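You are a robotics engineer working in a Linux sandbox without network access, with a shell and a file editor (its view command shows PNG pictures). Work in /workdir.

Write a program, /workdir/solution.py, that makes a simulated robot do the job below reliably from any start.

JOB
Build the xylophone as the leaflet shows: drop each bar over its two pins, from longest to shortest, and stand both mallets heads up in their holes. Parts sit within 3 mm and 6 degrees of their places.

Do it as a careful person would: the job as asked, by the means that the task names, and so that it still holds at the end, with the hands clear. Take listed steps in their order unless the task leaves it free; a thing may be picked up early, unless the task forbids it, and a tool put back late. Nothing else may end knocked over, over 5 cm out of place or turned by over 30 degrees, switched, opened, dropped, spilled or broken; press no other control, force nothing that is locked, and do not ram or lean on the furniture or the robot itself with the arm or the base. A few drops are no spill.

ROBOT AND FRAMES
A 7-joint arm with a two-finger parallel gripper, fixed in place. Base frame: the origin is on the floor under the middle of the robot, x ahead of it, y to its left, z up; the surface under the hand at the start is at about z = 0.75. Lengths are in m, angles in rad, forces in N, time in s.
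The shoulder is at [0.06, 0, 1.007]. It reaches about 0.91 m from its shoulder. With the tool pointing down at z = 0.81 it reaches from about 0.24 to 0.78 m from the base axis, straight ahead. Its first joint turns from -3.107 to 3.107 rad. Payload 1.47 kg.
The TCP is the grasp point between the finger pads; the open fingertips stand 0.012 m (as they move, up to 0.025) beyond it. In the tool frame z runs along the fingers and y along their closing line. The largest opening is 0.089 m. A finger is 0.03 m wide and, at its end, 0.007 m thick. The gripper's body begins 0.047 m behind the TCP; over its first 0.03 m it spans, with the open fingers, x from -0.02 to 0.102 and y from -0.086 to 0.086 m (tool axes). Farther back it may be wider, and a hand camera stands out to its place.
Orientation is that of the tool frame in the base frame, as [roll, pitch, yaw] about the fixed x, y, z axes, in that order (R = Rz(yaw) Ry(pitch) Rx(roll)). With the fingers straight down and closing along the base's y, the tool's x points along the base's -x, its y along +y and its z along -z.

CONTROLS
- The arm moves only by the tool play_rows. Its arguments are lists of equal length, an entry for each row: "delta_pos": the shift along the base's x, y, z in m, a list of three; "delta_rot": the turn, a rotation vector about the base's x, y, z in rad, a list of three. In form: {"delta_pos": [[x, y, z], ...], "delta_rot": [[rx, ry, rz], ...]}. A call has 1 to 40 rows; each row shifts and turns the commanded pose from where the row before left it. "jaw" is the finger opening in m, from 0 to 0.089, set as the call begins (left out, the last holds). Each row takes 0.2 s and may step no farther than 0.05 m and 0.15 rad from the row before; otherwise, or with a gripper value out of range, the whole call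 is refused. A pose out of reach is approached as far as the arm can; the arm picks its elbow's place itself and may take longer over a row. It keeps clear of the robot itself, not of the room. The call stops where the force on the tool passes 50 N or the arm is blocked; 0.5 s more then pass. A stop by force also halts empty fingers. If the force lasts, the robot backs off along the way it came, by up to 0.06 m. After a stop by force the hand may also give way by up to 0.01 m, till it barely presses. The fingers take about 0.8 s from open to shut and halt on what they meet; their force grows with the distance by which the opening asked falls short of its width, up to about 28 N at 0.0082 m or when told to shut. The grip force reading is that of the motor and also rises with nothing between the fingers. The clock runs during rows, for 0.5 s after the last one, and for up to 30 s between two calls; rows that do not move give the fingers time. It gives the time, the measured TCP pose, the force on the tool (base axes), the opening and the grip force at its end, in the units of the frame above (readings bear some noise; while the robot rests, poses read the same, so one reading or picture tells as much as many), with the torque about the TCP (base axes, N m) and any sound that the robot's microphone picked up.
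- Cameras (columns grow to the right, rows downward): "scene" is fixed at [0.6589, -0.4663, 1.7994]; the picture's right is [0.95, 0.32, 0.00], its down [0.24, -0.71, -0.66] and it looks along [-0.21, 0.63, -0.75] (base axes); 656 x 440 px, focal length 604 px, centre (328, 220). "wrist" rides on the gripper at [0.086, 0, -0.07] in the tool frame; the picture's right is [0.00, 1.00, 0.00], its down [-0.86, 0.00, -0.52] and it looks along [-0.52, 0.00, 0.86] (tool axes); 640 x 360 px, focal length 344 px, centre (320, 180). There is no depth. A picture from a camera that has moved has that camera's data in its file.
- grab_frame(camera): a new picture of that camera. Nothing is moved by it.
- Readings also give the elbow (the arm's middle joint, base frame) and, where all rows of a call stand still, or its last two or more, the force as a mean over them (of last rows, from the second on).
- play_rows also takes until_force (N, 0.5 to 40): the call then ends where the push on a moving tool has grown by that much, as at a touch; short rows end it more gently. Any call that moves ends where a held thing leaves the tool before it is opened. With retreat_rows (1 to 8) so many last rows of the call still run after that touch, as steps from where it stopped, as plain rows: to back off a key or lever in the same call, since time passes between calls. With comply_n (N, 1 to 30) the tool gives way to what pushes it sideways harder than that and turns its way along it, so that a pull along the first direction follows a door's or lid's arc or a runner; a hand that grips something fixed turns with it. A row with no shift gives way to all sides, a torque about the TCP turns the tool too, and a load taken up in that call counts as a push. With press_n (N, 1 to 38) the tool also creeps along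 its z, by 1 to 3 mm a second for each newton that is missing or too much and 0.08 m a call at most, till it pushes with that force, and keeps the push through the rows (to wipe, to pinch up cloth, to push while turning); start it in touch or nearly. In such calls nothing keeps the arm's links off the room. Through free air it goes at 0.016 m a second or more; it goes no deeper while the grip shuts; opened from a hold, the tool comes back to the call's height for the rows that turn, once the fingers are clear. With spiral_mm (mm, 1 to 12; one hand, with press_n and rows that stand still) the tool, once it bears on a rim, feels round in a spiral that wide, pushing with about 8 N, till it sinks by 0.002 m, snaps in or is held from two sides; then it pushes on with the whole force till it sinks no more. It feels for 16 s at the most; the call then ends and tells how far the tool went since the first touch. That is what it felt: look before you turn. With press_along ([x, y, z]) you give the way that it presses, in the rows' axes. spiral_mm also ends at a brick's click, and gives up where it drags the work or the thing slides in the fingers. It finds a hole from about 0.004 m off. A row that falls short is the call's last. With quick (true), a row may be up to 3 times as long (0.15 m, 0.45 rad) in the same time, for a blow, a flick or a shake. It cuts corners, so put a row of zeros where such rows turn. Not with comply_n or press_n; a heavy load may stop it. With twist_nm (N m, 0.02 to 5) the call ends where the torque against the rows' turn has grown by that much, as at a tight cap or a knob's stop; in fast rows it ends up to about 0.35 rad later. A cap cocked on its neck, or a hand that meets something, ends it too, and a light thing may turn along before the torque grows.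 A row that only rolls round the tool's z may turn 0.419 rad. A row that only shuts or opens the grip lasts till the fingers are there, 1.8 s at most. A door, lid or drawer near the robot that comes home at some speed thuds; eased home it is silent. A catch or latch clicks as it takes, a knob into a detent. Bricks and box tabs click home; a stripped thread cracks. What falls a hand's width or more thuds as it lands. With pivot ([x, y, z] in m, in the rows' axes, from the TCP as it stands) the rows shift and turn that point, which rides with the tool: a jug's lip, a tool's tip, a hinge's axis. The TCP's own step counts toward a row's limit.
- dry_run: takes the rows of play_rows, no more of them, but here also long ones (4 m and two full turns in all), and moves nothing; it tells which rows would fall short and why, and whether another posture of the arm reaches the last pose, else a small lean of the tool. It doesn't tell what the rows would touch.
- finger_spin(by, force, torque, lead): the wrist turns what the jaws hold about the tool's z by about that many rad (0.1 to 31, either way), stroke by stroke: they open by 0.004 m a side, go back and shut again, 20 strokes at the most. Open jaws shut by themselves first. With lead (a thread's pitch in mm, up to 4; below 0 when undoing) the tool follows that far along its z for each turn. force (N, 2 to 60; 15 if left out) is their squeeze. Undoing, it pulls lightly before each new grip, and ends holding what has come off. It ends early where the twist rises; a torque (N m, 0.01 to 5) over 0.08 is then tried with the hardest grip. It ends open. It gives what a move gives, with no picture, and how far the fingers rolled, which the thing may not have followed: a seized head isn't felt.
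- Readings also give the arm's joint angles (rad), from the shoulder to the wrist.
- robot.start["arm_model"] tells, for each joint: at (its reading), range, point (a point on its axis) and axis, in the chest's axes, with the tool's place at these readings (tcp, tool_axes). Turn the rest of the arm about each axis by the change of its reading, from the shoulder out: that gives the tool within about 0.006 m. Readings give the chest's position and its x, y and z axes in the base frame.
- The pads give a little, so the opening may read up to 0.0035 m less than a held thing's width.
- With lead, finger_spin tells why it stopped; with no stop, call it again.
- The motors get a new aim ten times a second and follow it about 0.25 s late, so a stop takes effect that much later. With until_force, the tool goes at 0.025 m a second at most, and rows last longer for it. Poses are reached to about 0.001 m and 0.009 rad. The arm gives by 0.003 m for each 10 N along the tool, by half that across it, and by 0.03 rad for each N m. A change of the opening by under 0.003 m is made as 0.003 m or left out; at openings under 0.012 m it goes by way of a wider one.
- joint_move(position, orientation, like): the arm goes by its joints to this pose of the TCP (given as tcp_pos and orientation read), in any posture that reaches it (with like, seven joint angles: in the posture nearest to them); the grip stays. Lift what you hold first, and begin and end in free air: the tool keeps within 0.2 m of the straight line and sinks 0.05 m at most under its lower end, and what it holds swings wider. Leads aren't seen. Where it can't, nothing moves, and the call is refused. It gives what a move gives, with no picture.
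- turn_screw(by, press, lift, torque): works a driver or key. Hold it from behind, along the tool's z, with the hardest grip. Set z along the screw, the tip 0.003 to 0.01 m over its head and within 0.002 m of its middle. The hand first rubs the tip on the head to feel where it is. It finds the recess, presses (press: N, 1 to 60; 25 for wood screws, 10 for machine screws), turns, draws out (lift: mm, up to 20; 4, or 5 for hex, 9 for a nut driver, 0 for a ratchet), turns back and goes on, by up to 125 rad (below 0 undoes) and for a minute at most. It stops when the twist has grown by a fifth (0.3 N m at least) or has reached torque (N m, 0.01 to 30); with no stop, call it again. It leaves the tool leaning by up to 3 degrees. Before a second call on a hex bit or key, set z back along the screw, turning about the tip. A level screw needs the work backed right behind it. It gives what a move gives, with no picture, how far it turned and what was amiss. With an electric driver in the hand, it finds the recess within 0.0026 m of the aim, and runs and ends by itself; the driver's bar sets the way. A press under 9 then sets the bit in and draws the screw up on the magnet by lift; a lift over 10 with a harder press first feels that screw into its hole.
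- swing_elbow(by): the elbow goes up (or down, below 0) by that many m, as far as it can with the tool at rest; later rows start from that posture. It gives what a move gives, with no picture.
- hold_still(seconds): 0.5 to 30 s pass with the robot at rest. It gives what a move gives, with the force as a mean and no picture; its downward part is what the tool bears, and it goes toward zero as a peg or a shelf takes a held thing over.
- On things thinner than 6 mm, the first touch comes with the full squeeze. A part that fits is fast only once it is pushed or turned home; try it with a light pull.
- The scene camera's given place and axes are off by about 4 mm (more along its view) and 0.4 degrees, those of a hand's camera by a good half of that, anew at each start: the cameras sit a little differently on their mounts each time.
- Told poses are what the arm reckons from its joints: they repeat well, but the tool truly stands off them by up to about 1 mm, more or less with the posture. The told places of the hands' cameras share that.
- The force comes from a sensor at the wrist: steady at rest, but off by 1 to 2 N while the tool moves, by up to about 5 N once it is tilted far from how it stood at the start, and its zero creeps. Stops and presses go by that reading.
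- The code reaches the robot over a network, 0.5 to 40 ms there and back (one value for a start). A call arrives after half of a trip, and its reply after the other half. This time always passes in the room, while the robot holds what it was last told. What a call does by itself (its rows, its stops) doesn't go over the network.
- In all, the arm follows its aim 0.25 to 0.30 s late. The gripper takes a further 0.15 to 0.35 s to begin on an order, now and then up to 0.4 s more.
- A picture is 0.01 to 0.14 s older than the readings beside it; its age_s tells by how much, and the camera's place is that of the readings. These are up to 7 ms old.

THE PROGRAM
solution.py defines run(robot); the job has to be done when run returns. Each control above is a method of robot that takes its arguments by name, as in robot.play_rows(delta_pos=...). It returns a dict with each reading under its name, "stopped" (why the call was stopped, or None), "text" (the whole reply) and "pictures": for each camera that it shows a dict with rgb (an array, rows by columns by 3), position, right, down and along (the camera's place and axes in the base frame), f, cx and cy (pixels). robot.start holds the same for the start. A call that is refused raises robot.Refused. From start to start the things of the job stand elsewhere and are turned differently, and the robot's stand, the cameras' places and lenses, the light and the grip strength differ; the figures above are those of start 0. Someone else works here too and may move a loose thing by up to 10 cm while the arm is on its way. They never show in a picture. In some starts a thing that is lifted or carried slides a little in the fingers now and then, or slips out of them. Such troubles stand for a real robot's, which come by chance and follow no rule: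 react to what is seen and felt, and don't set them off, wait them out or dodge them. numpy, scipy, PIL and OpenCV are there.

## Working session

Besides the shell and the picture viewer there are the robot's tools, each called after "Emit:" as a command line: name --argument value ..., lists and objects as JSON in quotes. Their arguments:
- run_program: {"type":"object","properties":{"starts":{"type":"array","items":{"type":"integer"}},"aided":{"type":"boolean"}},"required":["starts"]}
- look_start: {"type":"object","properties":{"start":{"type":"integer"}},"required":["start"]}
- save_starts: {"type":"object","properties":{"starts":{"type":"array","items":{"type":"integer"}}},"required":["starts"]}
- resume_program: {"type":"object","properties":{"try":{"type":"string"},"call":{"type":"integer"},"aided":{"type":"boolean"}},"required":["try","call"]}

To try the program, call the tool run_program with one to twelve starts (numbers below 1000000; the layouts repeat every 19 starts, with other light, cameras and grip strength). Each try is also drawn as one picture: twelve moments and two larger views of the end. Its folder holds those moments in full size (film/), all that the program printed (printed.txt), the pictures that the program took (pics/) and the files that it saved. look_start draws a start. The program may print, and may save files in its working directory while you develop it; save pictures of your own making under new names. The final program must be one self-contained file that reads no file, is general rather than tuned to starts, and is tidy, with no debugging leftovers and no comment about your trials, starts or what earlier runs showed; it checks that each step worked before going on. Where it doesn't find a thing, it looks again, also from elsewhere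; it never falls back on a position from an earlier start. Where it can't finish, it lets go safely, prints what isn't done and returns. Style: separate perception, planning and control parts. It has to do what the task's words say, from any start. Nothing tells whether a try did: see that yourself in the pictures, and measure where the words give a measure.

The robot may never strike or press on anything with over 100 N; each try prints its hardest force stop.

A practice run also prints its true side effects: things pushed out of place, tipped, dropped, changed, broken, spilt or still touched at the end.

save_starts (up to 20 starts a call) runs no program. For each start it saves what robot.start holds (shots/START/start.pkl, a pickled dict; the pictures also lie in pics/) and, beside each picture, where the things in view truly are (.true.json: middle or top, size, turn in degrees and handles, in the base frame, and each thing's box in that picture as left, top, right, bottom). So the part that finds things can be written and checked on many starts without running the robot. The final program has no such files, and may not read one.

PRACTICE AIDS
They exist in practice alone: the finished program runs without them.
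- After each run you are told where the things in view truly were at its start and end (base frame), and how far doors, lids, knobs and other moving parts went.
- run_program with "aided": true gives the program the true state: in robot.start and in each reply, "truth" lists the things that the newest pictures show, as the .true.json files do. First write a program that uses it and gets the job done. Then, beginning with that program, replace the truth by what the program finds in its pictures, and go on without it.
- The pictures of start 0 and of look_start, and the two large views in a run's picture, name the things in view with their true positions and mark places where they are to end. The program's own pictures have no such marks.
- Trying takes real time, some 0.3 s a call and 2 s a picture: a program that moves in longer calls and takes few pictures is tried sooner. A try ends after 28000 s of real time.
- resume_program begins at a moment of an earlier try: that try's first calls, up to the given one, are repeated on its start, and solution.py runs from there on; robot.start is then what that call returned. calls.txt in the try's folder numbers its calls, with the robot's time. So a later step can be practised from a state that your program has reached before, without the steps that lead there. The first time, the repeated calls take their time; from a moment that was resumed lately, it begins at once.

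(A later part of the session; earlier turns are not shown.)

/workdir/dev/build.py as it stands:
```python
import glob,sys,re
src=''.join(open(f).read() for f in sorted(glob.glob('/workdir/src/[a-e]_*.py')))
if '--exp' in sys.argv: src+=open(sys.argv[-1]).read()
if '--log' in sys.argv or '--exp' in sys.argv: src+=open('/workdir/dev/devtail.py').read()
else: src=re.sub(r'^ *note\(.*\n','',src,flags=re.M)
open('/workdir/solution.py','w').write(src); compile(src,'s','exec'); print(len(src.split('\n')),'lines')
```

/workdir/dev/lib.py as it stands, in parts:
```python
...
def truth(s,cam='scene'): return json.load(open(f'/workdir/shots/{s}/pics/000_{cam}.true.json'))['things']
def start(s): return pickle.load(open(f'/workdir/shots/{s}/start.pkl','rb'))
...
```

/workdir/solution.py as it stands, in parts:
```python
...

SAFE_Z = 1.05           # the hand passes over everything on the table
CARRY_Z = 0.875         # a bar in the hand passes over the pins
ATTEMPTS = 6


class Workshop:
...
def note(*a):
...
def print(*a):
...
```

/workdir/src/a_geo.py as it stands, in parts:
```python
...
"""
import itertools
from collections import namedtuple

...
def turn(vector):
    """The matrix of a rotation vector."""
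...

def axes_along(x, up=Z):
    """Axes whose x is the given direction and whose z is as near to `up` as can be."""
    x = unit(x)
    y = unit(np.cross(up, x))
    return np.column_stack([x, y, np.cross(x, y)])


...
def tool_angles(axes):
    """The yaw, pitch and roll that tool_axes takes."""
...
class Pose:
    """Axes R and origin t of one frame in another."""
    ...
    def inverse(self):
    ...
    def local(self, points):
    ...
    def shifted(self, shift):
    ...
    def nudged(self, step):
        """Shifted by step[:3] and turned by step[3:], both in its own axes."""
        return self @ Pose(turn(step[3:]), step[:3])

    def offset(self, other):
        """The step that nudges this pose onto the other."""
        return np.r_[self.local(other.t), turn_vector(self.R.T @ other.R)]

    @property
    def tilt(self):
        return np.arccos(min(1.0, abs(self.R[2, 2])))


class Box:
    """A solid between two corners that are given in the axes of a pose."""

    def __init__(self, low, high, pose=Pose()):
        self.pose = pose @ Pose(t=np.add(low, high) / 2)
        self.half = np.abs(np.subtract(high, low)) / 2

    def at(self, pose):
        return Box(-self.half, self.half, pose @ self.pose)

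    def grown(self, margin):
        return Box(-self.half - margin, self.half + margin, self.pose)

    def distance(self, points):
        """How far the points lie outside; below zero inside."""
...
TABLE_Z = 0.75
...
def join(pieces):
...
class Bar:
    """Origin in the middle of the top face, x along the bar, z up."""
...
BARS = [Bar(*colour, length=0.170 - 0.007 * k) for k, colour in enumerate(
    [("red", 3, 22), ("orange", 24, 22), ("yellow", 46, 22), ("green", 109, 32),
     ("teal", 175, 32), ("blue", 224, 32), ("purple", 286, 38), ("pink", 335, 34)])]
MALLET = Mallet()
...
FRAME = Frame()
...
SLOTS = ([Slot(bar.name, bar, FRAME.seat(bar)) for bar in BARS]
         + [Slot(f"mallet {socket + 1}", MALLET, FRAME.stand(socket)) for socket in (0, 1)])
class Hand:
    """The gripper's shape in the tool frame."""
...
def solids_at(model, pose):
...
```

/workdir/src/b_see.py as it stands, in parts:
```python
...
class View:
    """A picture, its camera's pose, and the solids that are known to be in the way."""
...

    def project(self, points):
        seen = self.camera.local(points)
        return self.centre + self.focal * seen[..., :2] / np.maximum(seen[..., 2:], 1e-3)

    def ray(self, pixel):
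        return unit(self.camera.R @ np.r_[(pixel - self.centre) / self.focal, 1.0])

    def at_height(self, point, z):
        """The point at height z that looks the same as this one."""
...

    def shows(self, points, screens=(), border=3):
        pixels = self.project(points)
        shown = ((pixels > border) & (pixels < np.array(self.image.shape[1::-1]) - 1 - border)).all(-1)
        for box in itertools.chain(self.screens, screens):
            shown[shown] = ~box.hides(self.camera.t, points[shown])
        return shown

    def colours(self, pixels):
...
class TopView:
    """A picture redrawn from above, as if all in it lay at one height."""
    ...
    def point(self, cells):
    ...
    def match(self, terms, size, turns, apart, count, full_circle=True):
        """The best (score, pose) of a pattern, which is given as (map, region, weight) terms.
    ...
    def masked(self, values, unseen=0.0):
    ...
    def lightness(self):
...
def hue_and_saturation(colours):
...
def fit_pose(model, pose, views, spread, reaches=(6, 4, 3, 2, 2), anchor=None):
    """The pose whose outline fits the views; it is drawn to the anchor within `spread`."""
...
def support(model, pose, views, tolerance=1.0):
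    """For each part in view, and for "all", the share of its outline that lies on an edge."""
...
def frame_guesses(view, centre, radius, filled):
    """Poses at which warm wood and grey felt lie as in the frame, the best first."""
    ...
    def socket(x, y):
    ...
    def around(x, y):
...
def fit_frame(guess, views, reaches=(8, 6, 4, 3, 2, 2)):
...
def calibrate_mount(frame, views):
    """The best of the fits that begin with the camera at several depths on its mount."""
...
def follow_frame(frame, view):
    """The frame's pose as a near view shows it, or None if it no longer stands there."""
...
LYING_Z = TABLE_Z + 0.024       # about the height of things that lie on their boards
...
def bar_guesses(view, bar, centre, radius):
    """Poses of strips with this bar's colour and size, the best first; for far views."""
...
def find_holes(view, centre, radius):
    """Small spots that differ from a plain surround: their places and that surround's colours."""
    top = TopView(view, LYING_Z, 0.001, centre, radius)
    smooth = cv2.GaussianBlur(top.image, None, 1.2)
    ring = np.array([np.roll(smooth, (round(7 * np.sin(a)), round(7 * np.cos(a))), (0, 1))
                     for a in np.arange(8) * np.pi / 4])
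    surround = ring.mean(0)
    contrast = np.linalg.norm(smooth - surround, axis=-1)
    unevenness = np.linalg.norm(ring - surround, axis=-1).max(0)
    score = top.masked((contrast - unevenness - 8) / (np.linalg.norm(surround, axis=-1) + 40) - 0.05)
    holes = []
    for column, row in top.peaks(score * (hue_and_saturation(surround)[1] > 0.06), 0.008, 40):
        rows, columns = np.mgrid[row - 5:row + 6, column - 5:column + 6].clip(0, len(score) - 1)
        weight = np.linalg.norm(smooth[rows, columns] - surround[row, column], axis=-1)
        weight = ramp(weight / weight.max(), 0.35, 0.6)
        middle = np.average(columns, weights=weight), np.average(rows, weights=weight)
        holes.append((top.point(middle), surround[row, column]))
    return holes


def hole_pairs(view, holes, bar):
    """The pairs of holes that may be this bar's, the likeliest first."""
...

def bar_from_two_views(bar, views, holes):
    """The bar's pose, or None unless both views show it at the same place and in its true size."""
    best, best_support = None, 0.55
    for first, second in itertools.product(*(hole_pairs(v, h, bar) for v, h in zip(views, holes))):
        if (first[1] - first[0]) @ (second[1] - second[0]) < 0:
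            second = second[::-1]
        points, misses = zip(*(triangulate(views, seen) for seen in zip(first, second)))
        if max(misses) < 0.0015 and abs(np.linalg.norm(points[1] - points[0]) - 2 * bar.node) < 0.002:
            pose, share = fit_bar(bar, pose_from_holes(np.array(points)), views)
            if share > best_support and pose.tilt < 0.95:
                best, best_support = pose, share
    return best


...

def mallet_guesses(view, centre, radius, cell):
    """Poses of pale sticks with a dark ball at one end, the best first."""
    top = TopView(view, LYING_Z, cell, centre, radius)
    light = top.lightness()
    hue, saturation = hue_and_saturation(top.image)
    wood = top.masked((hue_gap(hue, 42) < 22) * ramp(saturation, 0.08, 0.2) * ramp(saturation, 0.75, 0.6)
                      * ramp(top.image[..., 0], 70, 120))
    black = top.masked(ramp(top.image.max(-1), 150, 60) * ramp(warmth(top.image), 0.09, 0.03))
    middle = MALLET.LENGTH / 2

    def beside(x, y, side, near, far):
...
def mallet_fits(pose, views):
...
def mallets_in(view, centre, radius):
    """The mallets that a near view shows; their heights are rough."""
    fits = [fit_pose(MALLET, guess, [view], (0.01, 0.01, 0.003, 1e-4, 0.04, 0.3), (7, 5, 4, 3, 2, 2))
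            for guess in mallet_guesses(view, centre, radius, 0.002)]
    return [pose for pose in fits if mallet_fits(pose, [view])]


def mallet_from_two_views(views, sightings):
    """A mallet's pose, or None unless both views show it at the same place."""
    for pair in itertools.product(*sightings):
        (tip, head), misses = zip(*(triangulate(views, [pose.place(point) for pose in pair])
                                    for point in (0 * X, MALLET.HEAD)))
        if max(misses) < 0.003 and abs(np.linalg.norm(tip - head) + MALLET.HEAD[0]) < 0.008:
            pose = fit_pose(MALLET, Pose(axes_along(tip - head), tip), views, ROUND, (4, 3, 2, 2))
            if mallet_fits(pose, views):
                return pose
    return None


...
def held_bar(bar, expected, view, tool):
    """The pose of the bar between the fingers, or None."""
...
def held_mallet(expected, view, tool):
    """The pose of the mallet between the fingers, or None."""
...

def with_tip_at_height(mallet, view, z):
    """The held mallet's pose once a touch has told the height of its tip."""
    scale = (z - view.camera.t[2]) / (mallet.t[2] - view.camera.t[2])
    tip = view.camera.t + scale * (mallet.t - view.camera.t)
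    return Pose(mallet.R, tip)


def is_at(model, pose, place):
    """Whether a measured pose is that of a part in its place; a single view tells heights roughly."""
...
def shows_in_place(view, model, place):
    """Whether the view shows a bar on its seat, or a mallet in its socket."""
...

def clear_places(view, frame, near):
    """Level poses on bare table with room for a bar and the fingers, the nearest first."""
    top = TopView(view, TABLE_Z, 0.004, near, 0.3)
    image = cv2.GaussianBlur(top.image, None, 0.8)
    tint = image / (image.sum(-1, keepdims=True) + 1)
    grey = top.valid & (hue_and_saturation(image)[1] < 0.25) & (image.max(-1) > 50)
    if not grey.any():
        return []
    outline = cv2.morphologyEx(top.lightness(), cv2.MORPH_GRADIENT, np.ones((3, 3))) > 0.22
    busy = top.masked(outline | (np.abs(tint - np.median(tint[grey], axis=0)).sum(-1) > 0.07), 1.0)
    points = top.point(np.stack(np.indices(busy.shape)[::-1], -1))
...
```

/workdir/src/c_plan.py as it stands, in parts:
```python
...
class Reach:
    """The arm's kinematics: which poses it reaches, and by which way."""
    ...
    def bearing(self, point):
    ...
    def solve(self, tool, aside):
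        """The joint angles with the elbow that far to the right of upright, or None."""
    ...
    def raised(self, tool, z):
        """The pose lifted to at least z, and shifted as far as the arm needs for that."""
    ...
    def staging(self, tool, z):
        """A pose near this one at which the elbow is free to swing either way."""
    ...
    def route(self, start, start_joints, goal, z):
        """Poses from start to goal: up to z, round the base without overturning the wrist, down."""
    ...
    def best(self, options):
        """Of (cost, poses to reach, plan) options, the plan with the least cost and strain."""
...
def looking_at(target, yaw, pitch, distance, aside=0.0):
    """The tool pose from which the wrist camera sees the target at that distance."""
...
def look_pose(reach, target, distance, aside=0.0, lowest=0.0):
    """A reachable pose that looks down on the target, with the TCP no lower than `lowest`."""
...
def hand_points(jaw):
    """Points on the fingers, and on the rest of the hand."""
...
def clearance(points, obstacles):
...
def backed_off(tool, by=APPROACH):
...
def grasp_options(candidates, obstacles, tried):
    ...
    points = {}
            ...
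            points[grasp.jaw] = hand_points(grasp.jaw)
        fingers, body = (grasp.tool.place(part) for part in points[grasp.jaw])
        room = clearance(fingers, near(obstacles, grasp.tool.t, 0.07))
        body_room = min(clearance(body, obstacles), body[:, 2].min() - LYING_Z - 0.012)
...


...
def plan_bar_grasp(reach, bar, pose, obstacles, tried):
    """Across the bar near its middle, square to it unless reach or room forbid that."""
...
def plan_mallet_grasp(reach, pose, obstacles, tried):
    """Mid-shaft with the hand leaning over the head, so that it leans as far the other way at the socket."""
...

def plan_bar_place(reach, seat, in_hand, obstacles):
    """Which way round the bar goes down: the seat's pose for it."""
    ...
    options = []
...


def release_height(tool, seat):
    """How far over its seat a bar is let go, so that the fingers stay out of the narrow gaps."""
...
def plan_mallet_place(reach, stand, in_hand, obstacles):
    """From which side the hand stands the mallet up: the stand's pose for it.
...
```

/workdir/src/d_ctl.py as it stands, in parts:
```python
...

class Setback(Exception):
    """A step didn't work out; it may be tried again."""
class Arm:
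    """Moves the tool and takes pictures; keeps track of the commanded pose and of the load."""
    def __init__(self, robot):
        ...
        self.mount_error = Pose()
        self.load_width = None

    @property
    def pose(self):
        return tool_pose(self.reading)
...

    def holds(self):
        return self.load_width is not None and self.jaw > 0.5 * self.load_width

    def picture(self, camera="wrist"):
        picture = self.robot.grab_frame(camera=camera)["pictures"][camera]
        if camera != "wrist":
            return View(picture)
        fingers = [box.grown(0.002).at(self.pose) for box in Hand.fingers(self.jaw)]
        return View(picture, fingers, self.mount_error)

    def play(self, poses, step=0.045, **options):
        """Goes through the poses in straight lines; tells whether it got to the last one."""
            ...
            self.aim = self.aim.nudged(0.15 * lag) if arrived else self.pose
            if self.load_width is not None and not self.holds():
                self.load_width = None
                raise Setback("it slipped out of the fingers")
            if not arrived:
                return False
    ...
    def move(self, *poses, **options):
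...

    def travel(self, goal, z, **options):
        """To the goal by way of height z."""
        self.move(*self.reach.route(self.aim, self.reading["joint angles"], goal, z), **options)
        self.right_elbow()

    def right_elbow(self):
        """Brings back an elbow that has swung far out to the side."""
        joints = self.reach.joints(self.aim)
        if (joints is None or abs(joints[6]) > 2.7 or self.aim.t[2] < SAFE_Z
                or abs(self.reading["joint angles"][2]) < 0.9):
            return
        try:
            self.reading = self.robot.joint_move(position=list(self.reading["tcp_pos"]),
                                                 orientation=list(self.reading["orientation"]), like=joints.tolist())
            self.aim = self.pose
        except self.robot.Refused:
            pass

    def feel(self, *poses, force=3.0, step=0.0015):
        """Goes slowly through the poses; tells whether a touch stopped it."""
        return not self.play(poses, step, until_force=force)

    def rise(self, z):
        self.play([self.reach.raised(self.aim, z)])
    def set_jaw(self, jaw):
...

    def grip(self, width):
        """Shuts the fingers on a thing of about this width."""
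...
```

```bash
cd /workdir && python3 - <<'E'
p='src/b_see.py'; s=open(p).read()
a=s.index('def clear_places')
s=s[:a]+'''def bare_places(view, centre):
    """Level poses on bare table with room for a part and the fingers, the nearest first."""
    top = TopView(view, TABLE_Z, 0.004, centre, 0.35)
    image, light = cv2.GaussianBlur(top.image, None, 0.8), top.lightness()
    tint = image / (image.sum(-1, keepdims=True) + 1)
    grey = top.valid & (hue_and_saturation(image)[1] < 0.25) & (image.max(-1) > 50)
    if not grey.any():
        return []
    busy = top.masked((cv2.morphologyEx(light, cv2.MORPH_GRADIENT, np.ones((3, 3))) > 0.22)
                      | (np.abs(tint - np.median(tint[grey], axis=0)).sum(-1) > 0.07)
                      | (np.abs(light - np.median(light[grey])) > 0.4), 1.0)
    points = top.point(np.stack(np.indices(busy.shape)[::-1], -1))
    nearness = top.masked(1 - np.linalg.norm(points[..., :2] - centre[:2], axis=-1))
    terms = [(nearness, lambda x, y: np.hypot(x, y) < 0.01, 1.0),
             (busy, lambda x, y: (np.abs(x) < 0.1) & (np.abs(y) < 0.04), -8.0)]
    return [pose for score, pose in top.match(terms, 0.11, 12, 0.04, 6, full_circle=False) if score > 0.55]


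'''
s=s.replace('''def mallet_guesses(view, centre, radius, cell):
    """Poses of pale sticks with a dark ball at one end, the best first."""
    top = TopView(view, LYING_Z, cell, centre, radius)''','''def mallet_guesses(view, centre, radius, cell):
    """Poses of pale sticks with a dark ball at one end, the best first."""
    top = TopView(view, centre[2], cell, centre, radius)''')
s=s.replace('''    """The mallets that a near view shows; their heights are rough."""''','''    """The mallets that a wrist view shows at about the centre's height."""''')
s=s.replace('''    """Small spots that differ from a plain surround: their places and that surround's colours."""
    top = TopView(view, LYING_Z, 0.001''','''    """Small spots that differ from a plain surround: their places and that surround's colours."""
    top = TopView(view, centre[2], 0.001''')
open(p,'w').write(s)

p='src/c_plan.py'; s=open(p).read()
s+='''def plan_lay_down(reach, places, middle, obstacles):
    """The tool pose that lays a part, whose middle is at that pose in the hand, on one of the places."""
    points = np.vstack(hand_points(0.045))
    options = []
    for (rank, place), flip in itertools.product(enumerate(places), (0, np.pi)):
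        tool = place.nudged(np.r_[0, 0, Bar.THICKNESS, 0, 0, flip]) @ middle.inverse()
        if 0.28 < reach.radius(place.t) < 0.72 and clearance(tool.place(points), obstacles) > 0.005:
            options.append((rank, (tool, tool.shifted(0.1 * Z)), tool))
    return reach.best(options)


'''
open(p,'w').write(s)

p='src/d_ctl.py'; s=open(p).read()
s=s.replace('''    def holds(self):
        return self.load_width is not None and self.jaw > 0.5 * self.load_width

    def picture(self, camera="wrist"):
        picture = self.robot.grab_frame(camera=camera)["pictures"][camera]
        if camera != "wrist":
            return View(picture)
        fingers = [box.grown(0.002).at(self.pose) for box in Hand.fingers(self.jaw)]
        return View(picture, fingers, self.mount_error)
''','''    @property
    def joints(self):
        return self.reading["joint angles"]

    def check_load(self):
        if self.load is not None and self.jaw < 0.5 * self.load.GRIP_WIDTH:
            self.load = None
            raise Setback("it slipped out of the fingers")

    def scene_view(self):
        return View(self.robot.grab_frame(camera="scene")["pictures"]["scene"])

    def wrist_view(self):
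        """A picture from the hand, once that has come to rest."""
        self.reading = self.robot.hold_still(seconds=0.5)
        self.check_load()
        fingers = [box.grown(0.001).at(self.pose) for box in Hand.fingers(self.jaw)]
        return View(self.robot.grab_frame(camera="wrist")["pictures"]["wrist"], fingers, self.mount_error)
''')
s=s.replace('''            if self.load_width is not None and not self.holds():
                self.load_width = None
                raise Setback("it slipped out of the fingers")
''','''            self.check_load()
''')
s=s.replace("        self.load_width = None\n\n    @property\n    def pose","        self.load = None\n\n    @property\n    def pose")
a=s.index('    def travel('); b=s.index('    def feel(')
s=s[:a]+'''    def travel(self, goal, z, **options):
        """To the goal by way of height z, with the elbow where the goal needs it."""
        joints = self.reach.joints(goal)
        if joints is not None:
            aside = self.reach.aside(joints)
            if abs(self.reach.aside(self.joints) - aside) > (0.07 if aside > 0.05 else 0.12):
                self.swing_elbow(aside if aside > 0.05 else 0.0, **options)
        self.move(*self.reach.route(self.aim, self.joints, goal, z), **options)

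    def swing_elbow(self, aside, **options):
        """Takes the hand up to free air and sets the elbow there."""
        stage = self.reach.staging(self.aim, SAFE_Z)
        self.move(*self.reach.route(self.aim, self.joints, stage, SAFE_Z), **options)
        joints = self.reach.solve(stage, aside)
        note("elbow", self.reach.aside(self.joints), aside)
        if joints is not None:
            with contextlib.suppress(self.robot.Refused):
                self.reading = self.robot.joint_move(position=list(self.reading["tcp_pos"]), like=joints.tolist(),
                                                     orientation=list(self.reading["orientation"]))
                self.aim = self.pose
                self.check_load()

'''+s[b:]
a=s.index('    def grip(')
s=s[:a]+'''    def grip(self, model):
        self.set_jaw(0.0)
        if not 0.6 * model.GRIP_WIDTH < self.jaw < model.GRIP_WIDTH + 0.006:
            raise Setback(f"the fingers shut at {self.jaw:.3f} m")
        self.load = model

    def release(self, gap):
        self.load = None
        self.set_jaw(min(Hand.OPEN, self.jaw + gap))


'''
s=s.replace('''class Setback(Exception):''','''SAFE_Z = 1.05           # the hand passes over everything on the table
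CARRY_Z = 0.885         # a bar in the hand passes over the pins


class Setback(Exception):''')
open(p,'w').write(s)
p='src/a_geo.py'; s=open(p).read()
s=s.replace("import itertools\n","import contextlib\nimport itertools\n",1)
open(p,'w').write(s)
E
cat > src/e_job.py <<'E'
# =============================================================================
# The job
# =============================================================================

ATTEMPTS = 6


class Workshop:
    """Finds the frame and the loose parts, and remembers where they were last seen."""

    def __init__(self, arm):
        self.arm, self.reach = arm, arm.reach
        self.frame = None
        self.loose_bars = {}
        self.filled = []

    @property
    def travel_z(self):
        tall = self.arm.load is MALLET or any(slot.model is MALLET for slot in self.filled)
        return SAFE_Z if tall else CARRY_Z

    def built(self, frame=None):
        """The solids of the bars and mallets that are in their places."""
        return [box for slot in self.filled for box in solids_at(slot.model, (frame or self.frame) @ slot.pose)]

    def obstacles(self):
        return (solids_at(FRAME, self.frame) + self.built()
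                + [box for bar, pose in self.loose_bars.items() for box in solids_at(bar, pose)])

    def view_from(self, tool):
        """The wrist camera's view from a pose, or None if the arm doesn't get there."""
        if tool is None:
            return None
        load = self.arm.load
        try:
            self.arm.travel(tool, max(self.travel_z, min(SAFE_Z, tool.t[2])), **({} if load else {"jaw": Hand.OPEN}))
        except Setback:
            if load is not self.arm.load:
                raise
            return None
        return self.arm.wrist_view()

    def survey(self, targets):
        """Looks at each target from a safe height; yields the target and the view."""
        seen = []
        for target in targets:
            if all(np.linalg.norm(target - other) > 0.05 for other in seen):
                seen.append(target)
                view = self.view_from(look_pose(self.reach, target, 0.3, lowest=SAFE_Z))
                if view is not None:
                    yield target, view

    def all_around(self, bearing):
        """Targets that cover what the arm can reach, from a bearing outward."""
        for swing, radius in itertools.product((0, 0.45, -0.45, 0.9, -0.9, 1.35, -1.35), (0.42, 0.68)):
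            if abs(bearing + swing) < 2.6:
                yield at_z(self.reach.shoulder + radius * turn((bearing + swing) * Z)[:, 0], LYING_Z)

    # ---- the frame ----

    def frame_in(self, view, centre, radius, least):
        """The frame's pose, if at least that share of its outline is to be seen."""
        fits = [fit_frame(guess, [view.behind(self.built(guess))])
                for guess in frame_guesses(view, centre, radius, self.filled)]
        shares = [support(FRAME, pose, [view.behind(self.built(pose))])["all"] for pose in fits]
        return fits[int(np.argmax(shares))] if max(shares, default=0) > least else None

    def frame_hints(self):
        """Where to look for the frame: where it was, where the scene camera shows it, all around."""
        if self.frame is not None:
            yield self.frame.t
        for target in self.all_around(0.6):
            pose = self.frame_in(self.arm.scene_view(), self.reach.shoulder, 0.9, 0.4)
            if pose is not None:
                yield pose.t
            yield target

    def find_frame(self):
        for target, view in self.survey(self.frame_hints()):
            pose = self.frame_in(view.behind(self.arm.load_solids()), target, 0.4, 0.62)
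            if pose is not None:
                self.frame = pose
                return
        raise Setback("the frame isn't to be seen")

    def frame_views(self, lowest, distance):
        """Views of the frame with the hand turned three ways."""
        for swing, pitch in ((1.5, 0), (0, 0.5), (-1.5, 0)):
            target = self.frame.place(0.045 * Z)
            tool = looking_at(target, self.reach.bearing(target) + swing, pitch, distance)
            view = self.view_from(self.reach.raised(tool, lowest))
            if view is not None:
                yield view

    def calibrate(self):
        """Learns how the wrist camera sits on its mount."""
        views = [*self.frame_views(CARRY_Z, 0.26), *itertools.islice(self.frame_views(CARRY_Z - 0.01, 0.17), 1)]
        frame, mount_error, shares = calibrate_mount(self.frame, views)
        note("calibrated", frame, Pose().offset(mount_error), shares)
        if len(shares) < 3 or min(shares) < 0.45:
            raise Setback("the views of the frame don't agree")
        self.frame, self.arm.mount_error = frame, mount_error

    def track_frame(self, view, hidden=()):
        """Refines the frame's pose from a near view; tells whether it still stands there."""
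        pose = follow_frame(self.frame, view.behind([*self.built(), *hidden]))
        note("track", pose and self.frame.offset(pose), support(FRAME, pose or self.frame, [view.behind([*self.built(), *hidden])]))
        self.frame = pose or self.frame
        return pose is not None

    def sits(self, slot, view):
        """Whether the view shows the slot's part in its place."""
        others = [box for other in self.filled if other is not slot and other.model is MALLET
                  for box in solids_at(MALLET, self.frame @ other.pose)]
        block = FRAME.screens[0].at(self.frame)
        return shows_in_place(view.behind([block, *others], 0), slot.model, self.frame @ slot.pose)

    def missing(self, slots):
        """Those of the slots whose parts aren't seen in their places from any side."""
        self.find_frame()
        for view in self.frame_views(SAFE_Z, 0.38):
            self.track_frame(view)
            slots = [slot for slot in slots if not self.sits(slot, view)]
            if not slots:
                break
        return slots

    # ---- loose parts ----

    def part_hints(self, model, last_seen):
        """Where to look for a part: where it was, where the scene camera shows its like, all around."""
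        yield from (at_z(point, LYING_Z) for point in last_seen)
        for _ in range(2):
            scene, centre = self.arm.scene_view(), at_z(self.frame.t, LYING_Z)
            guesses = (mallet_guesses(scene, centre, 0.65, 0.003)[:3] if model is MALLET
                       else bar_guesses(scene, model, centre, 0.65)[:2])
            yield from (pose.place(model.MIDDLE) for pose in guesses)
            yield self.frame.place(FRAME.PIN_TOP * Z)
        yield from (pose.t for pose in list(self.loose_bars.values()))
        yield from self.all_around(self.reach.bearing(self.frame.t))

    def locate(self, model, last_seen):
        """The exact pose of a loose part. The hand goes low only where the part is known to be."""
        known = self.loose_bars.pop(model, None)
        pose = known and self.measure(model, known.t, self.travel_z)
        if pose:
            return pose
        for target, view in self.survey(self.part_hints(model, last_seen + ([known.t] if known else []))):
            for lead in leads(view, model, target)[:2]:
                rough = self.measure(model, lead, SAFE_Z)
                if rough:
                    return self.measure(model, rough.place(model.MIDDLE), CARRY_Z) or rough
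        raise Setback("it isn't to be seen")

    def measure(self, model, target, lowest):
        """The part's pose if two views of the place show it; other bars there are noted."""
        views = [self.view_from(look_pose(self.reach, target, 0.24, aside, lowest)) for aside in (0.05, -0.05)]
        if None in views:
            return None
        if model is MALLET:
            pose = mallet_from_two_views(views, target)
        else:
            found = bars_from_two_views(views, target, set(BARS) - {slot.model for slot in self.filled})
            pose = found.pop(model, None)
            self.loose_bars.update(found)
        note("measure", model.name, target, lowest, pose)
        return pose


class Builder:
    """Takes the parts one by one to their places and checks each."""

    def __init__(self, robot):
        self.arm = Arm(robot)
        self.reach = self.arm.reach
        self.shop = Workshop(self.arm)
        self.setbacks = (Setback, robot.Refused, np.linalg.LinAlgError)
        self.last_seen = []     # where the part of this step has been
        self.tried = []         # the tool poses at which it has been reached for

    def build(self):
        """Fills the slots in their order, then looks the work over and mends it."""
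        shop = self.shop
        if not self.persist("finding the frame", self.get_ready):
            return
        for _ in range(2):
            for slot in SLOTS:
                if slot not in shop.filled and not self.persist(slot.name, self.fill, slot):
                    return
            self.persist("looking it over", self.look_over)
            if len(shop.filled) == len(SLOTS):
                return

    def persist(self, name, step, *arguments):
        """Tries a step till it works; tells whether it did."""
        self.last_seen, self.tried = [], []
        for _ in range(ATTEMPTS):
            try:
                step(*arguments)
                print(f"{name}: done")
                return True
            except self.setbacks as setback:
                print(f"{name}: {setback}")
                if self.tried:
                    self.last_seen.insert(0, self.arm.pose.t)
                self.free_hand()
        return False

    def get_ready(self):
        self.shop.find_frame()
        self.shop.calibrate()

    def look_over(self):
        missing = self.shop.missing(self.shop.filled)
        self.shop.filled = [slot for slot in self.shop.filled if slot not in missing]

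    def fill(self, slot):
        """Fetches the slot's part and puts it in, unless an earlier attempt has left it there."""
        shop = self.shop
        if not self.tried or shop.missing([slot]):
            pose = shop.locate(slot.model, self.last_seen)
            if not is_at(slot.model, pose, shop.frame @ slot.pose):
                self.take(slot.model, pose)
                (self.stand_mallet if slot.model is MALLET else self.lay_bar)(slot)
        shop.filled.append(slot)

    # ---- taking and putting down ----

    def take(self, model, pose):
        """Grips a loose part and lifts it."""
        arm, shop = self.arm, self.shop
        self.last_seen = [pose.place(model.MIDDLE)]
        grasp = plan_grasp(self.reach, model, pose, shop.obstacles(), self.tried)
        if grasp is None:
            raise Setback("there is no way to grip it")
        note("grasp", model.name, pose, np.degrees(tool_angles(grasp.tool.R)), grasp.jaw, grasp.tool.t)
        arm.travel(backed_off(grasp.tool), shop.travel_z, jaw=grasp.jaw)
        now = still_there(arm.wrist_view(), model, pose)
        if now is None:
            raise Setback("it has been moved")
        tool = now @ pose.inverse() @ grasp.tool
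        self.tried.append(tool)
        if arm.feel(backed_off(tool, 0.02), step=0.005) or arm.feel(tool, step=0.002):
            note("touched", arm.pose.local(tool.t))
            if arm.pose.local(tool.t)[2] > 0.0045:
                arm.play([backed_off(arm.aim, 0.02)])
                raise Setback("a finger met something")
            arm.move(arm.aim.shifted(0.0006 * Z))
        arm.grip(model, now)
        note("gripped", arm.jaw, now.offset(arm.load_pose))
        arm.move(arm.aim.shifted(0.02 * Z), step=0.01)

    def free_hand(self):
        """Lays down what the hand holds, and takes the hand up."""
        arm = self.arm
        for attempt in range(3):
            try:
                if arm.load:
                    self.lay_down(self.bare_spot() if attempt == 0 else None)
                elif arm.pose.t[2] < CARRY_Z:
                    arm.release(0.005)
                arm.rise(self.shop.travel_z)
                return
            except self.setbacks as setback:
                print(f"putting down: {setback}")

    def bare_spot(self):
        """A tool pose that lays the load on bare table, or None."""
        arm, shop = self.arm, self.shop
        middle = arm.in_hand.nudged(np.r_[arm.load.MIDDLE, 0, 0, 0])
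        targets = [at_z(self.tried[-1].t, TABLE_Z), *shop.all_around(self.reach.bearing(self.tried[-1].t))]
        for target, view in shop.survey(targets[:5]):
            tool = plan_lay_down(self.reach, bare_places(view.behind(arm.load_solids(), 0.005), target),
                                 middle, shop.obstacles())
            if tool is not None:
                return tool
        return None

    def lay_down(self, tool):
        """Lowers the load at that tool pose, or else where it was taken, till it touches; lets go."""
        arm, tool = self.arm, tool or self.tried[-1]
        arm.travel(tool.shifted((0.1 if arm.load is MALLET else 0.05) * Z), self.shop.travel_z)
        arm.feel(tool.shifted(-0.008 * Z), force=2.5, step=0.003)
        arm.release(0.012)
        self.last_seen = [tool.t]

    def see_load(self):
        """Measures how the load sits in the fingers; gives the view."""
        arm = self.arm
        view = arm.wrist_view()
        held = held_part(view, arm.load, arm.load_pose, arm.pose)
        if held is None:
            raise Setback("it has shifted too far in the fingers")
        note("held", arm.load_pose.offset(held), support(arm.load, held, [view]))
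        arm.load_pose = held
        return view

    # ---- bars ----

    def lay_bar(self, slot):
        arm, shop = self.arm, self.shop
        if abs(arm.jaw - Bar.WIDTH) > 0.0012:
            raise Setback("it sits askew in the fingers")
        for offset in TRIAL_OFFSETS:
            if self.thread_bar(slot, offset):
                break
        else:
            raise Setback("it doesn't go over its pins")
        arm.release(0.005)
        arm.move(arm.aim.shifted(0.02 * Z), step=0.01)
        arm.rise(arm.aim.t[2] + 0.06)
        view = arm.wrist_view()
        shop.track_frame(view, solids_at(slot.model, shop.frame @ slot.pose))
        if not shop.sits(slot, view):
            raise Setback("it doesn't lie on its seat")

    def thread_bar(self, slot, offset):
        """Lines the holes up over the pins and lowers the bar; tells whether both pins are in."""
        arm, shop = self.arm, self.shop
        pins = (FRAME.PIN_TOP - FRAME.FELT_TOP) * Z
        goal = plan_bar_place(self.reach, shop.frame @ slot.pose, arm.in_hand, shop.obstacles())
        if goal is None:
            raise Setback("its pins are out of reach")
        seat = shop.frame.inverse() @ goal
        hover = arm.tool_for(goal).shifted(pins + 0.012 * Z)
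        arm.travel(hover, shop.travel_z if np.linalg.norm(hover.t - arm.aim.t) > 0.03 else 0)
        if not shop.track_frame(self.see_load(), arm.load_solids()):
            shop.find_frame()
            return False
        tool = arm.tool_for(shop.frame @ seat).shifted(offset)
        end = tool.shifted(release_height(tool, goal) * Z)
        arm.feel(tool.shifted(pins + 0.005 * Z), end, force=4)
        note("lowered", arm.pose.t - end.t, end.t[2] - tool.t[2], arm.reading["contact_force"])
        if arm.pose.t[2] - end.t[2] < 0.003:
            held = held_part(arm.wrist_view(), arm.load, arm.load_pose, arm.pose)
            note("down", held and arm.load_pose.offset(held))
            if held is None or held.tilt < 0.1:
                return True
        arm.move(tool.shifted(pins + 0.012 * Z), step=0.01)
        return False

    # ---- mallets ----

    def stand_mallet(self, slot):
        arm, shop = self.arm, self.shop
        stand = None
        for offset in TRIAL_OFFSETS:
            stand = stand or self.bring_mallet(slot)
            arm.move(arm.tool_for(shop.frame @ stand).shifted((FRAME.SOCKET_DEPTH + 0.012) * Z), step=0.015)
            if not shop.track_frame(self.see_load(), arm.load_solids()):
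                shop.find_frame()
                stand = None
            elif self.sink_mallet(shop.frame @ stand, offset):
                break
        else:
            raise Setback("it doesn't go into its hole")
        arm.release(0.02)
        arm.move(backed_off(arm.aim, 0.07), step=0.015)
        view = arm.wrist_view()
        shop.track_frame(view, solids_at(MALLET, shop.frame @ slot.pose))
        arm.rise(SAFE_Z)
        if not shop.sits(slot, view):
            raise Setback("it doesn't stand in its hole")

    def bring_mallet(self, slot):
        """Takes the mallet upright to over its socket; gives the pose it is to have in the frame."""
        arm, shop = self.arm, self.shop
        goal = plan_mallet_place(self.reach, shop.frame @ slot.pose, arm.in_hand, shop.obstacles())
        if goal is None:
            raise Setback("its hole is out of reach")
        note("stand", np.degrees(tool_angles(arm.tool_for(goal).R)))
        arm.travel(arm.tool_for(goal).shifted((FRAME.SOCKET_DEPTH + 0.04) * Z), shop.travel_z)
        self.see_load()
        return shop.frame.inverse() @ goal

    def sink_mallet(self, stand, offset):
        """Lowers the mallet; tells whether it got to the bottom of the socket."""
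        arm, depth = self.arm, FRAME.SOCKET_DEPTH
        tool = arm.tool_for(stand).shifted(0.6 * offset)
        arm.feel(tool.shifted((depth + 0.005) * Z), tool.shifted(-0.004 * Z), force=3.5)
        short = arm.pose.t[2] - tool.t[2]
        note("lowered", arm.pose.t - tool.t, arm.reading["contact_force"])
        if short < 0.006:
            return True
        if short > depth - 0.006:
            view = self.see_load()
            arm.load_pose = with_tip_at_height(arm.load_pose, view, stand.t[2] + depth)
        arm.move(arm.aim.shifted((depth + 0.01 - short) * Z), step=0.01)
        return False


def run(robot):
    builder = Builder(robot)
    try:
        builder.build()
    finally:
        builder.free_hand()
        undone = [slot.name for slot in SLOTS if slot not in builder.shop.filled]
        print("Not done: " + ", ".join(undone) if undone else "The xylophone is built.")
E
python3 - <<'E'
p='/workdir/src/a_geo.py'; s=open(p).read()
s=s.replace('''def axes_along(''','''def at_z(point, z):
    return np.array([point[0], point[1], z])


def axes_along(''',1)
open(p,'w').write(s)

p='/workdir/src/b_see.py'; s=open(p).read()
s=s.replace('''    def project(self, points):''','''    def behind(self, solids, margin=0.002):
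        """The same view with these solids in the way too."""
        view = copy.copy(self)
        view.screens = self.screens + [box.grown(margin) for box in solids]
        return view

    def project(self, points):''',1)
a=s.index('    def ray('); b=s.index('    def shows(')
s=s[:a]+s[b:]
s=s.replace('''def bar_from_two_views(bar, views, holes):''','''def bars_from_two_views(views, centre, bars):
    """The poses of those of the bars that both views show."""
    holes = [find_holes(view, centre, 0.22) for view in views]
    poses = {bar: bar_from_two_views(bar, views, holes) for bar in bars}
    return {bar: pose for bar, pose in poses.items() if pose is not None}


def bar_from_two_views(bar, views, holes):''')
s=s.replace('''def mallet_from_two_views(views, sightings):
    """A mallet's pose, or None unless both views show it at the same place."""
    for pair in itertools.product(*sightings):''','''def mallet_from_two_views(views, centre):
    """A lying mallet's pose, or None unless both views show it at the same place."""
    for pair in itertools.product(*(mallets_in(view, centre, 0.2) for view in views)):''')
s=s.replace('''            if mallet_fits(pose, views):
                return pose
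    return None
''','''            if mallet_fits(pose, views) and abs(pose.R[2, 0]) < 0.8:
                return pose
    return None


def leads(view, model, centre):
    """The places at which one view seems to show a loose part, the likeliest first."""
    if model is MALLET:
        return [pose.place(MALLET.MIDDLE) for pose in mallets_in(view, centre, 0.3)]
    return [pair.mean(0) for pair in hole_pairs(view, find_holes(view, centre, 0.3), model)]
''')
s=s.replace('''def with_tip_at_height(''','''def held_part(view, model, expected, tool):
    return held_mallet(expected, view, tool) if model is MALLET else held_bar(model, expected, view, tool)


def still_there(view, model, pose):
    """The pose of a loose part as a near view shows it, or None if it has gone from there."""
    now = fit_pose(model, pose, [view], (0.002, 0.002, 0.0005, 0.01, 0.01, 0.02), (5, 4, 3, 2))
    note("pre", pose.offset(now), support(model, now, [view]))
    return now if support(model, now, [view])["all"] > 0.5 else None


def with_tip_at_height(''')
open(p,'w').write(s)

p='/workdir/src/a_geo.py'; s=open(p).read()
s=s.replace("import contextlib\n","import contextlib\nimport copy\n",1)
open(p,'w').write(s)

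p='/workdir/src/c_plan.py'; s=open(p).read()
s=s.replace('''def plan_bar_place(''','''def plan_grasp(reach, model, pose, obstacles, tried):
    if model is MALLET:
        return plan_mallet_grasp(reach, pose, obstacles, tried)
    return plan_bar_grasp(reach, model, pose, obstacles, tried)


def squared(model, in_hand):
    """A part's pose in the hand once the pads have centred it and turned it square to them."""
    centre = model.solids[0].pose.t
    square = Pose(axes_along(in_hand.R[:, 0] * (1, 0, 1), -Z))
    return square.shifted(in_hand.place(centre) * (1, 0, 1) - square.place(centre))


# Where an insertion is tried, from the measured place.
TRIAL_OFFSETS = 0.0012 * np.array([0 * X, 0 * X, X, -X, Y, -Y, 0 * X])


def plan_bar_place(''')
open(p,'w').write(s)

p='/workdir/src/d_ctl.py'; s=open(p).read()
s=s.replace('''        self.load = None

    @property
    def pose''','''        self.load = None        # the model of what the fingers hold
        self.in_hand = Pose()   # its pose in the tool frame

    @property
    def pose''')
s=s.replace('''    def check_load(self):''','''    @property
    def load_pose(self):
        return self.pose @ self.in_hand

    @load_pose.setter
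    def load_pose(self, pose):
        self.in_hand = self.pose.inverse() @ pose

    def load_solids(self):
        return solids_at(self.load, self.load_pose) if self.load else []

    def tool_for(self, load_pose):
        return load_pose @ self.in_hand.inverse()

    def check_load(self):''')
s=s.replace('''    def grip(self, model):
        self.set_jaw(0.0)''','''    def grip(self, model, pose):
        """Shuts the fingers on a part that lies at this pose."""
        self.set_jaw(0.0)''')
s=s.replace('''        self.load = model
''','''        self.load, self.in_hand = model, squared(model, self.pose.inverse() @ pose)
''')
open(p,'w').write(s)
E
cd /workdir && python3 dev/build.py --log && python3 -m pyflakes solution.py 2>&1 | head; grep -n "at_height\|\.ray(" src/*.py dev/*.py | head
```

```text
1740 lines
python3.13: No module named pyflakes
src/b_see.py:487:def with_tip_at_height(mallet, view, z):
src/e_job.py:387:            arm.load_pose = with_tip_at_height(arm.load_pose, view, stand.t[2] + depth)
dev/lib.py:39:        v=s.view(first-1); g=frame_guesses(v,v.at_height(v.camera.t+v.camera.R[:,2],.77),.4,[]); fits=[fit_frame(x,[v]) for x in g]
```

```bash
cd /workdir && python3 - <<'E'
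p='src/e_job.py'; s=open(p).read()
a=s.index('    # ---- bars ----\n\n    def lay_bar')
s=s[:a]+'''    def line_up(self, slot, heights):
        """Brings the load over its slot and looks at both; gives the pose that the load is to have."""
        arm, shop = self.arm, self.shop
        for _ in range(3):
            goal = plan_place(self.reach, slot.model, shop.frame @ slot.pose, arm.in_hand, shop.obstacles())
            if goal is None:
                raise Setback("its place is out of reach")
            note("place", np.degrees(tool_angles(arm.tool_for(goal).R)))
            place = shop.frame.inverse() @ goal
            for height in heights:
                hover = arm.tool_for(shop.frame @ place).shifted(height * Z)
                step = arm.aim.offset(hover)
                nearby = np.linalg.norm(step[:3]) < 0.045 and np.linalg.norm(step[3:]) < 0.3
                arm.travel(hover, 0 if nearby else shop.travel_z)
                if not shop.track_frame(self.see_load(), arm.load_solids()):
                    break
            else:
                return shop.frame @ place
            shop.find_frame()
        raise Setback("the frame isn't where it was seen")

    # ---- bars ----

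    def lay_bar(self, slot):
        arm, shop = self.arm, self.shop
        if abs(arm.jaw - Bar.WIDTH) > 0.0012:
            raise Setback("it sits askew in the fingers")
        if not any(self.thread_bar(slot, offset) for offset in TRIAL_OFFSETS):
            raise Setback("it doesn't go over its pins")
        arm.release(0.005)
        arm.move(arm.aim.shifted(0.02 * Z), step=0.01)
        arm.rise(arm.aim.t[2] + 0.06)
        view = arm.wrist_view()
        shop.track_frame(view, solids_at(slot.model, shop.frame @ slot.pose))
        if not shop.sits(slot, view):
            raise Setback("it doesn't lie on its seat")

    def thread_bar(self, slot, offset):
        """Lowers the bar over its pins; tells whether both have gone into the holes."""
        arm, pins = self.arm, FRAME.PIN_TOP - FRAME.FELT_TOP
        seat = self.line_up(slot, [pins + 0.012])
        tool = arm.tool_for(seat).shifted(offset)
        end = tool.shifted(release_height(tool, seat) * Z)
        arm.feel(tool.shifted((pins + 0.005) * Z), end, force=4)
        note("lowered", arm.pose.t - end.t, end.t[2] - tool.t[2], arm.reading["contact_force"])
        if arm.pose.t[2] - end.t[2] < 0.003:
            held = held_part(arm.wrist_view(), arm.load, arm.load_pose, arm.pose)
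            note("down", held and arm.load_pose.offset(held))
            if held is None or held.tilt < 0.1:
                return True
        arm.move(tool.shifted((pins + 0.012) * Z), step=0.01)
        return False

    # ---- mallets ----

    def stand_mallet(self, slot):
        arm, shop = self.arm, self.shop
        self.line_up(slot, [FRAME.SOCKET_DEPTH + 0.04])
        if not any(self.sink_mallet(slot, 0.6 * offset) for offset in TRIAL_OFFSETS):
            raise Setback("it doesn't go into its hole")
        arm.release(0.02)
        arm.move(backed_off(arm.aim, 0.07), step=0.015)
        view = arm.wrist_view()
        shop.track_frame(view, solids_at(MALLET, shop.frame @ slot.pose))
        arm.rise(SAFE_Z)
        if not shop.sits(slot, view):
            raise Setback("it doesn't stand in its hole")

    def sink_mallet(self, slot, offset):
        """Lowers the mallet into its socket; tells whether it has got to the bottom."""
        arm, depth = self.arm, FRAME.SOCKET_DEPTH
        stand = self.line_up(slot, [depth + 0.012])
        tool = arm.tool_for(stand).shifted(offset)
        arm.feel(tool.shifted((depth + 0.005) * Z), tool.shifted(-0.004 * Z), force=3.5)
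        short = arm.pose.t[2] - tool.t[2]
        note("lowered", arm.pose.t - tool.t, arm.reading["contact_force"])
        if short < 0.006:
            return True
        if short > depth - 0.006:
            view = self.see_load()
            arm.load_pose = with_tip_at_height(arm.load_pose, view, stand.t[2] + depth)
        arm.move(arm.aim.shifted((depth + 0.01 - short) * Z), step=0.01)
        return False


def run(robot):
    builder = Builder(robot)
    try:
        builder.build()
    except Exception as error:
        note(__import__("traceback").format_exc())
        print(f"Stopped by an error: {error!r}")
    builder.free_hand()
    undone = [slot.name for slot in SLOTS if slot not in builder.shop.filled]
    print("Not done: " + ", ".join(undone) if undone else "The xylophone is built.")
'''
s=s.replace('''    def built(self, frame=None):''','''    @property
    def low_z(self):
        """The least height for a close look."""
        return max(CARRY_Z, self.travel_z - 0.08)

    def built(self, frame=None):''')
s=s.replace("self.measure(model, known.t, self.travel_z)","self.measure(model, known.t, self.low_z)")
s=s.replace("rough.place(model.MIDDLE), CARRY_Z)","rough.place(model.MIDDLE), self.low_z)")
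open(p,'w').write(s)

p='src/c_plan.py'; s=open(p).read()
s=s.replace('''def plan_lay_down(''','''def plan_place(reach, model, place, in_hand, obstacles):
    return (plan_mallet_place if model is MALLET else plan_bar_place)(reach, place, in_hand, obstacles)


def plan_lay_down(''')
s=s.replace('''        fingers, body = (grasp.tool.place(part) for part in points[grasp.jaw])
''','''        fingers, body = (np.vstack([grasp.tool.place(part), backed_off(grasp.tool).place(part)])
                         for part in points[grasp.jaw])
''')
open(p,'w').write(s)
s=open('dev/lib.py').read()
s=s.replace("v.at_height(v.camera.t+v.camera.R[:,2],.77)","v.camera.t+v.camera.R[:,2]*(.77-v.camera.t[2])/v.camera.R[2,2]").replace("grown(0.002)","grown(0.001)")
open('dev/lib.py','w').write(s)
E
python3 dev/build.py --log
cat > dev/t7.py <<'E'
# offline: planner on all layouts (truth poses)
exec(open('dev/lib.py').read())
for s in map(int,sys.argv[1:]):
    st=start(s); R=Reach(st); T=truth(s); t0=time.time()
    fr=[t for t in T if t['name']=='xylophone frame'][0]
    print(s,{k:fr[k] for k in fr if k not in('box',)})
    for t in T:
        if t['name'].endswith(' bar'):
            b=[b for b in BARS if b.name==t['name']][0]
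            p=Pose(turn(np.radians(t['yaw']+90)*Z),t['centre']).nudged(np.r_[0,0,.006,0,0,0])
            g=plan_grasp(R,b,p,[],[])
            L=[look_pose(R,p.t,.24,a,z) for z in (SAFE_Z,CARRY_Z) for a in (.05,-.05)]
            print('  ',t['name'],g and (np.degrees(tool_angles(g.tool.R)).round(),round(R.aside(R.joints(g.tool)),2)),[l and (np.degrees(tool_angles(l.R)[:2]).round().tolist(),round(R.aside(R.joints(l)),2)) for l in L])
        if t['name']=='mallet':
            L=[look_pose(R,np.array(t['centre']),.24,a,z) for z in (SAFE_Z,.97,CARRY_Z) for a in (.05,-.05)]
            G=[]
            for f in (90,-90):
                p=Pose(turn(np.radians(t['yaw']+f)*Z),t['centre']).nudged(np.r_[.085,0,0,0,0,0]); g=plan_grasp(R,MALLET,p,[],[])
                G.append(g and np.degrees(tool_angles(g.tool.R)).round().tolist())
            print('   mallet',G,[l and (np.degrees(tool_angles(l.R)[:2]).round().tolist(),round(R.aside(R.joints(l)),2)) for l in L])
    print(time.time()-t0)
E
python3 dev/t7.py 3 12 17
```

```text
1743 lines
3 {'name': 'xylophone frame', 'centre': [0.055, 0.46, 0.782], 'size': [0.394, 0.136, 0.065], 'yaw': 88.0, 'tilt': 0, 'foot_top_z': [0.75, 0.815]}
   red bar (array([88.,  0., -0.]), 0.15) [([125.0, 6.0], 0.12), ([125.0, 20.0], 0.15), ([125.0, 20.0], 0.18), ([125.0, 20.0], 0.15)]
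   orange bar (array([105.,   0.,   0.]), 0.0) [([58.0, 20.0], 0.0), ([58.0, 20.0], 0.0), ([58.0, 20.0], 0.0), ([58.0, 20.0], 0.0)]
   yellow bar (array([88.,  0., -0.]), 0.15) [([133.0, 20.0], 0.18), ([133.0, 20.0], 0.15), ([133.0, 20.0], 0.18), ([133.0, 20.0], 0.15)]
   green bar (array([105.,   0.,   0.]), 0.0) [([51.0, 20.0], 0.0), ([51.0, 20.0], 0.0), ([51.0, 20.0], 0.0), ([51.0, 20.0], 0.0)]
   teal bar (array([88.,  0., -0.]), 0.15) [([120.0, 20.0], 0.18), ([120.0, 20.0], 0.15), ([120.0, 20.0], 0.18), ([120.0, 20.0], 0.15)]
   blue bar (array([105.,   0.,   0.]), 0.0) [([62.0, 20.0], 0.0), ([62.0, 20.0], 0.0), ([62.0, 20.0], 0.0), ([62.0, 20.0], 0.0)]
   purple bar (array([88.,  0., -0.]), 0.15) [([129.0, 20.0], 0.18), ([129.0, 20.0], 0.15), ([129.0, 20.0], 0.18), ([129.0, 20.0], 0.15)]
   pink bar (array([105.,   0.,   0.]), 0.0) [([54.0, 20.0], 0.0), ([54.0, 20.0], 0.0), ([54.0, 20.0], 0.0), ([54.0, 20.0], 0.0)]
   mallet [[178.0, 34.0, -0.0], None] [([-155.0, 20.0], 0.18), ([136.0, 6.0], 0.15), ([136.0, -9.0], 0.15), ([136.0, 6.0], 0.18), ([136.0, -9.0], 0.18), ([136.0, 6.0], 0.18)]
   mallet [[-165.0, 46.0, 0.0], [15.0, 40.0, 0.0]] [([44.0, 20.0], 0.0), ([44.0, 20.0], 0.0), ([44.0, 20.0], 0.0), ([44.0, 20.0], 0.0), ([44.0, 20.0], 0.0), ([44.0, 20.0], 0.0)]
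3.2652506828308105
12 {'name': 'xylophone frame', 'centre': [0.336, 0.419, 0.782], 'size': [0.394, 0.136, 0.065], 'yaw': -47.0, 'tilt': 0, 'foot_top_z': [0.75, 0.815]}
   red bar (array([47.,  0., -0.]), 0.0) [([87.0, 20.0], 0.0), ([87.0, 20.0], 0.0), ([87.0, 20.0], 0.0), ([87.0, 20.0], 0.0)]
   orange bar (array([45.,  0., -0.]), 0.0) [([20.0, 20.0], 0.0), ([20.0, 20.0], 0.0), ([20.0, 20.0], 0.0), ([20.0, 20.0], 0.0)]
   yellow bar (array([47.,  0., -0.]), 0.0) [([94.0, 20.0], 0.0), ([94.0, 20.0], 0.0), ([94.0, 20.0], 0.0), ([94.0, 20.0], 0.0)]
   green bar (array([77.,  0., -0.]), 0.0) [([7.0, 20.0], 0.0), ([7.0, 20.0], 0.0), ([7.0, 20.0], 0.0), ([7.0, 20.0], 0.0)]
   teal bar (array([47.,  0., -0.]), 0.0) [([83.0, 20.0], 0.0), ([83.0, 20.0], 0.0), ([83.0, 20.0], 0.0), ([83.0, 20.0], 0.0)]
   blue bar (array([45.,  0., -0.]), 0.0) [([26.0, 20.0], 0.0), ([26.0, 20.0], 0.0), ([26.0, 20.0], 0.0), ([26.0, 20.0], 0.0)]
   purple bar (array([47.,  0., -0.]), 0.0) [([91.0, 20.0], 0.0), ([91.0, 20.0], 0.0), ([91.0, 20.0], 0.0), ([91.0, 20.0], 0.0)]
   pink bar (array([45.,  0., -0.]), 0.0) [([15.0, 20.0], 0.0), ([15.0, 20.0], 0.0), ([15.0, 20.0], 0.0), ([15.0, 20.0], 0.0)]
   mallet [[137.0, 46.0, -0.0], [-35.0, 34.0, -14.0]] [([98.0, 20.0], 0.0), ([98.0, 20.0], 0.0), ([98.0, 20.0], 0.0), ([98.0, 20.0], 0.0), ([98.0, 20.0], 0.0), ([98.0, 20.0], 0.0)]
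   mallet [[135.0, 46.0, -0.0], [-45.0, 40.0, -0.0]] [([10.0, 20.0], 0.0), ([10.0, 20.0], 0.0), ([10.0, 20.0], 0.0), ([10.0, 20.0], 0.0), ([10.0, 20.0], 0.0), ([10.0, 20.0], 0.0)]
2.0396111011505127
17 {'name': 'xylophone frame', 'centre': [0.495, 0.436, 0.782], 'size': [0.394, 0.136, 0.065], 'yaw': -51.0, 'tilt': 0, 'foot_top_z': [0.75, 0.815]}
   red bar (array([45.,  0., -0.]), 0.0) [([71.0, 20.0], 0.0), ([71.0, 20.0], 0.0), ([71.0, 20.0], 0.0), ([71.0, 20.0], 0.0)]
   orange bar (array([45.,  0., -0.]), 0.0) [([18.0, 20.0], 0.0), ([18.0, 20.0], 0.0), ([18.0, 20.0], 0.0), ([18.0, 20.0], 0.0)]
   yellow bar (array([45.,  9., -0.]), 0.0) [([79.0, 20.0], 0.0), ([79.0, 20.0], 0.0), ([79.0, 20.0], 0.0), ([79.0, 20.0], 0.0)]
   green bar (array([15., 17., -0.]), 0.0) [([11.0, 29.0], 0.0), ([11.0, 29.0], 0.0), ([11.0, 20.0], 0.0), ([11.0, 20.0], 0.0)]
   teal bar (array([45.,  0., -0.]), 0.0) [([67.0, 20.0], 0.0), ([67.0, 20.0], 0.0), ([67.0, 20.0], 0.0), ([67.0, 20.0], 0.0)]
   blue bar (array([45.,  0., -0.]), 0.0) [([22.0, 20.0], 0.0), ([22.0, 20.0], 0.0), ([22.0, 20.0], 0.0), ([22.0, 20.0], 0.0)]
   purple bar (array([45.,  0., -0.]), 0.0) [([75.0, 20.0], 0.0), ([75.0, 20.0], 0.0), ([75.0, 20.0], 0.0), ([75.0, 20.0], 0.0)]
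   pink bar (array([45.,  0., -0.]), 0.0) [([14.0, 20.0], 0.0), ([14.0, 20.0], 0.0), ([14.0, 20.0], 0.0), ([14.0, 20.0], 0.0)]
   mallet [[135.0, 46.0, -0.0], [-45.0, 34.0, -0.0]] [([79.0, 20.0], 0.0), ([79.0, 20.0], 0.0), ([79.0, 20.0], 0.0), ([79.0, 20.0], 0.0), ([79.0, 20.0], 0.0), ([79.0, 20.0], 0.0)]
   mallet [[135.0, 34.0, -0.0], [-45.0, 46.0, -0.0]] [([11.0, 20.0], 0.0), ([11.0, 20.0], 0.0), ([11.0, 20.0], 0.0), ([11.0, 20.0], 0.0), ([11.0, 20.0], 0.0), ([11.0, 20.0], 0.0)]
0.9312453269958496
```

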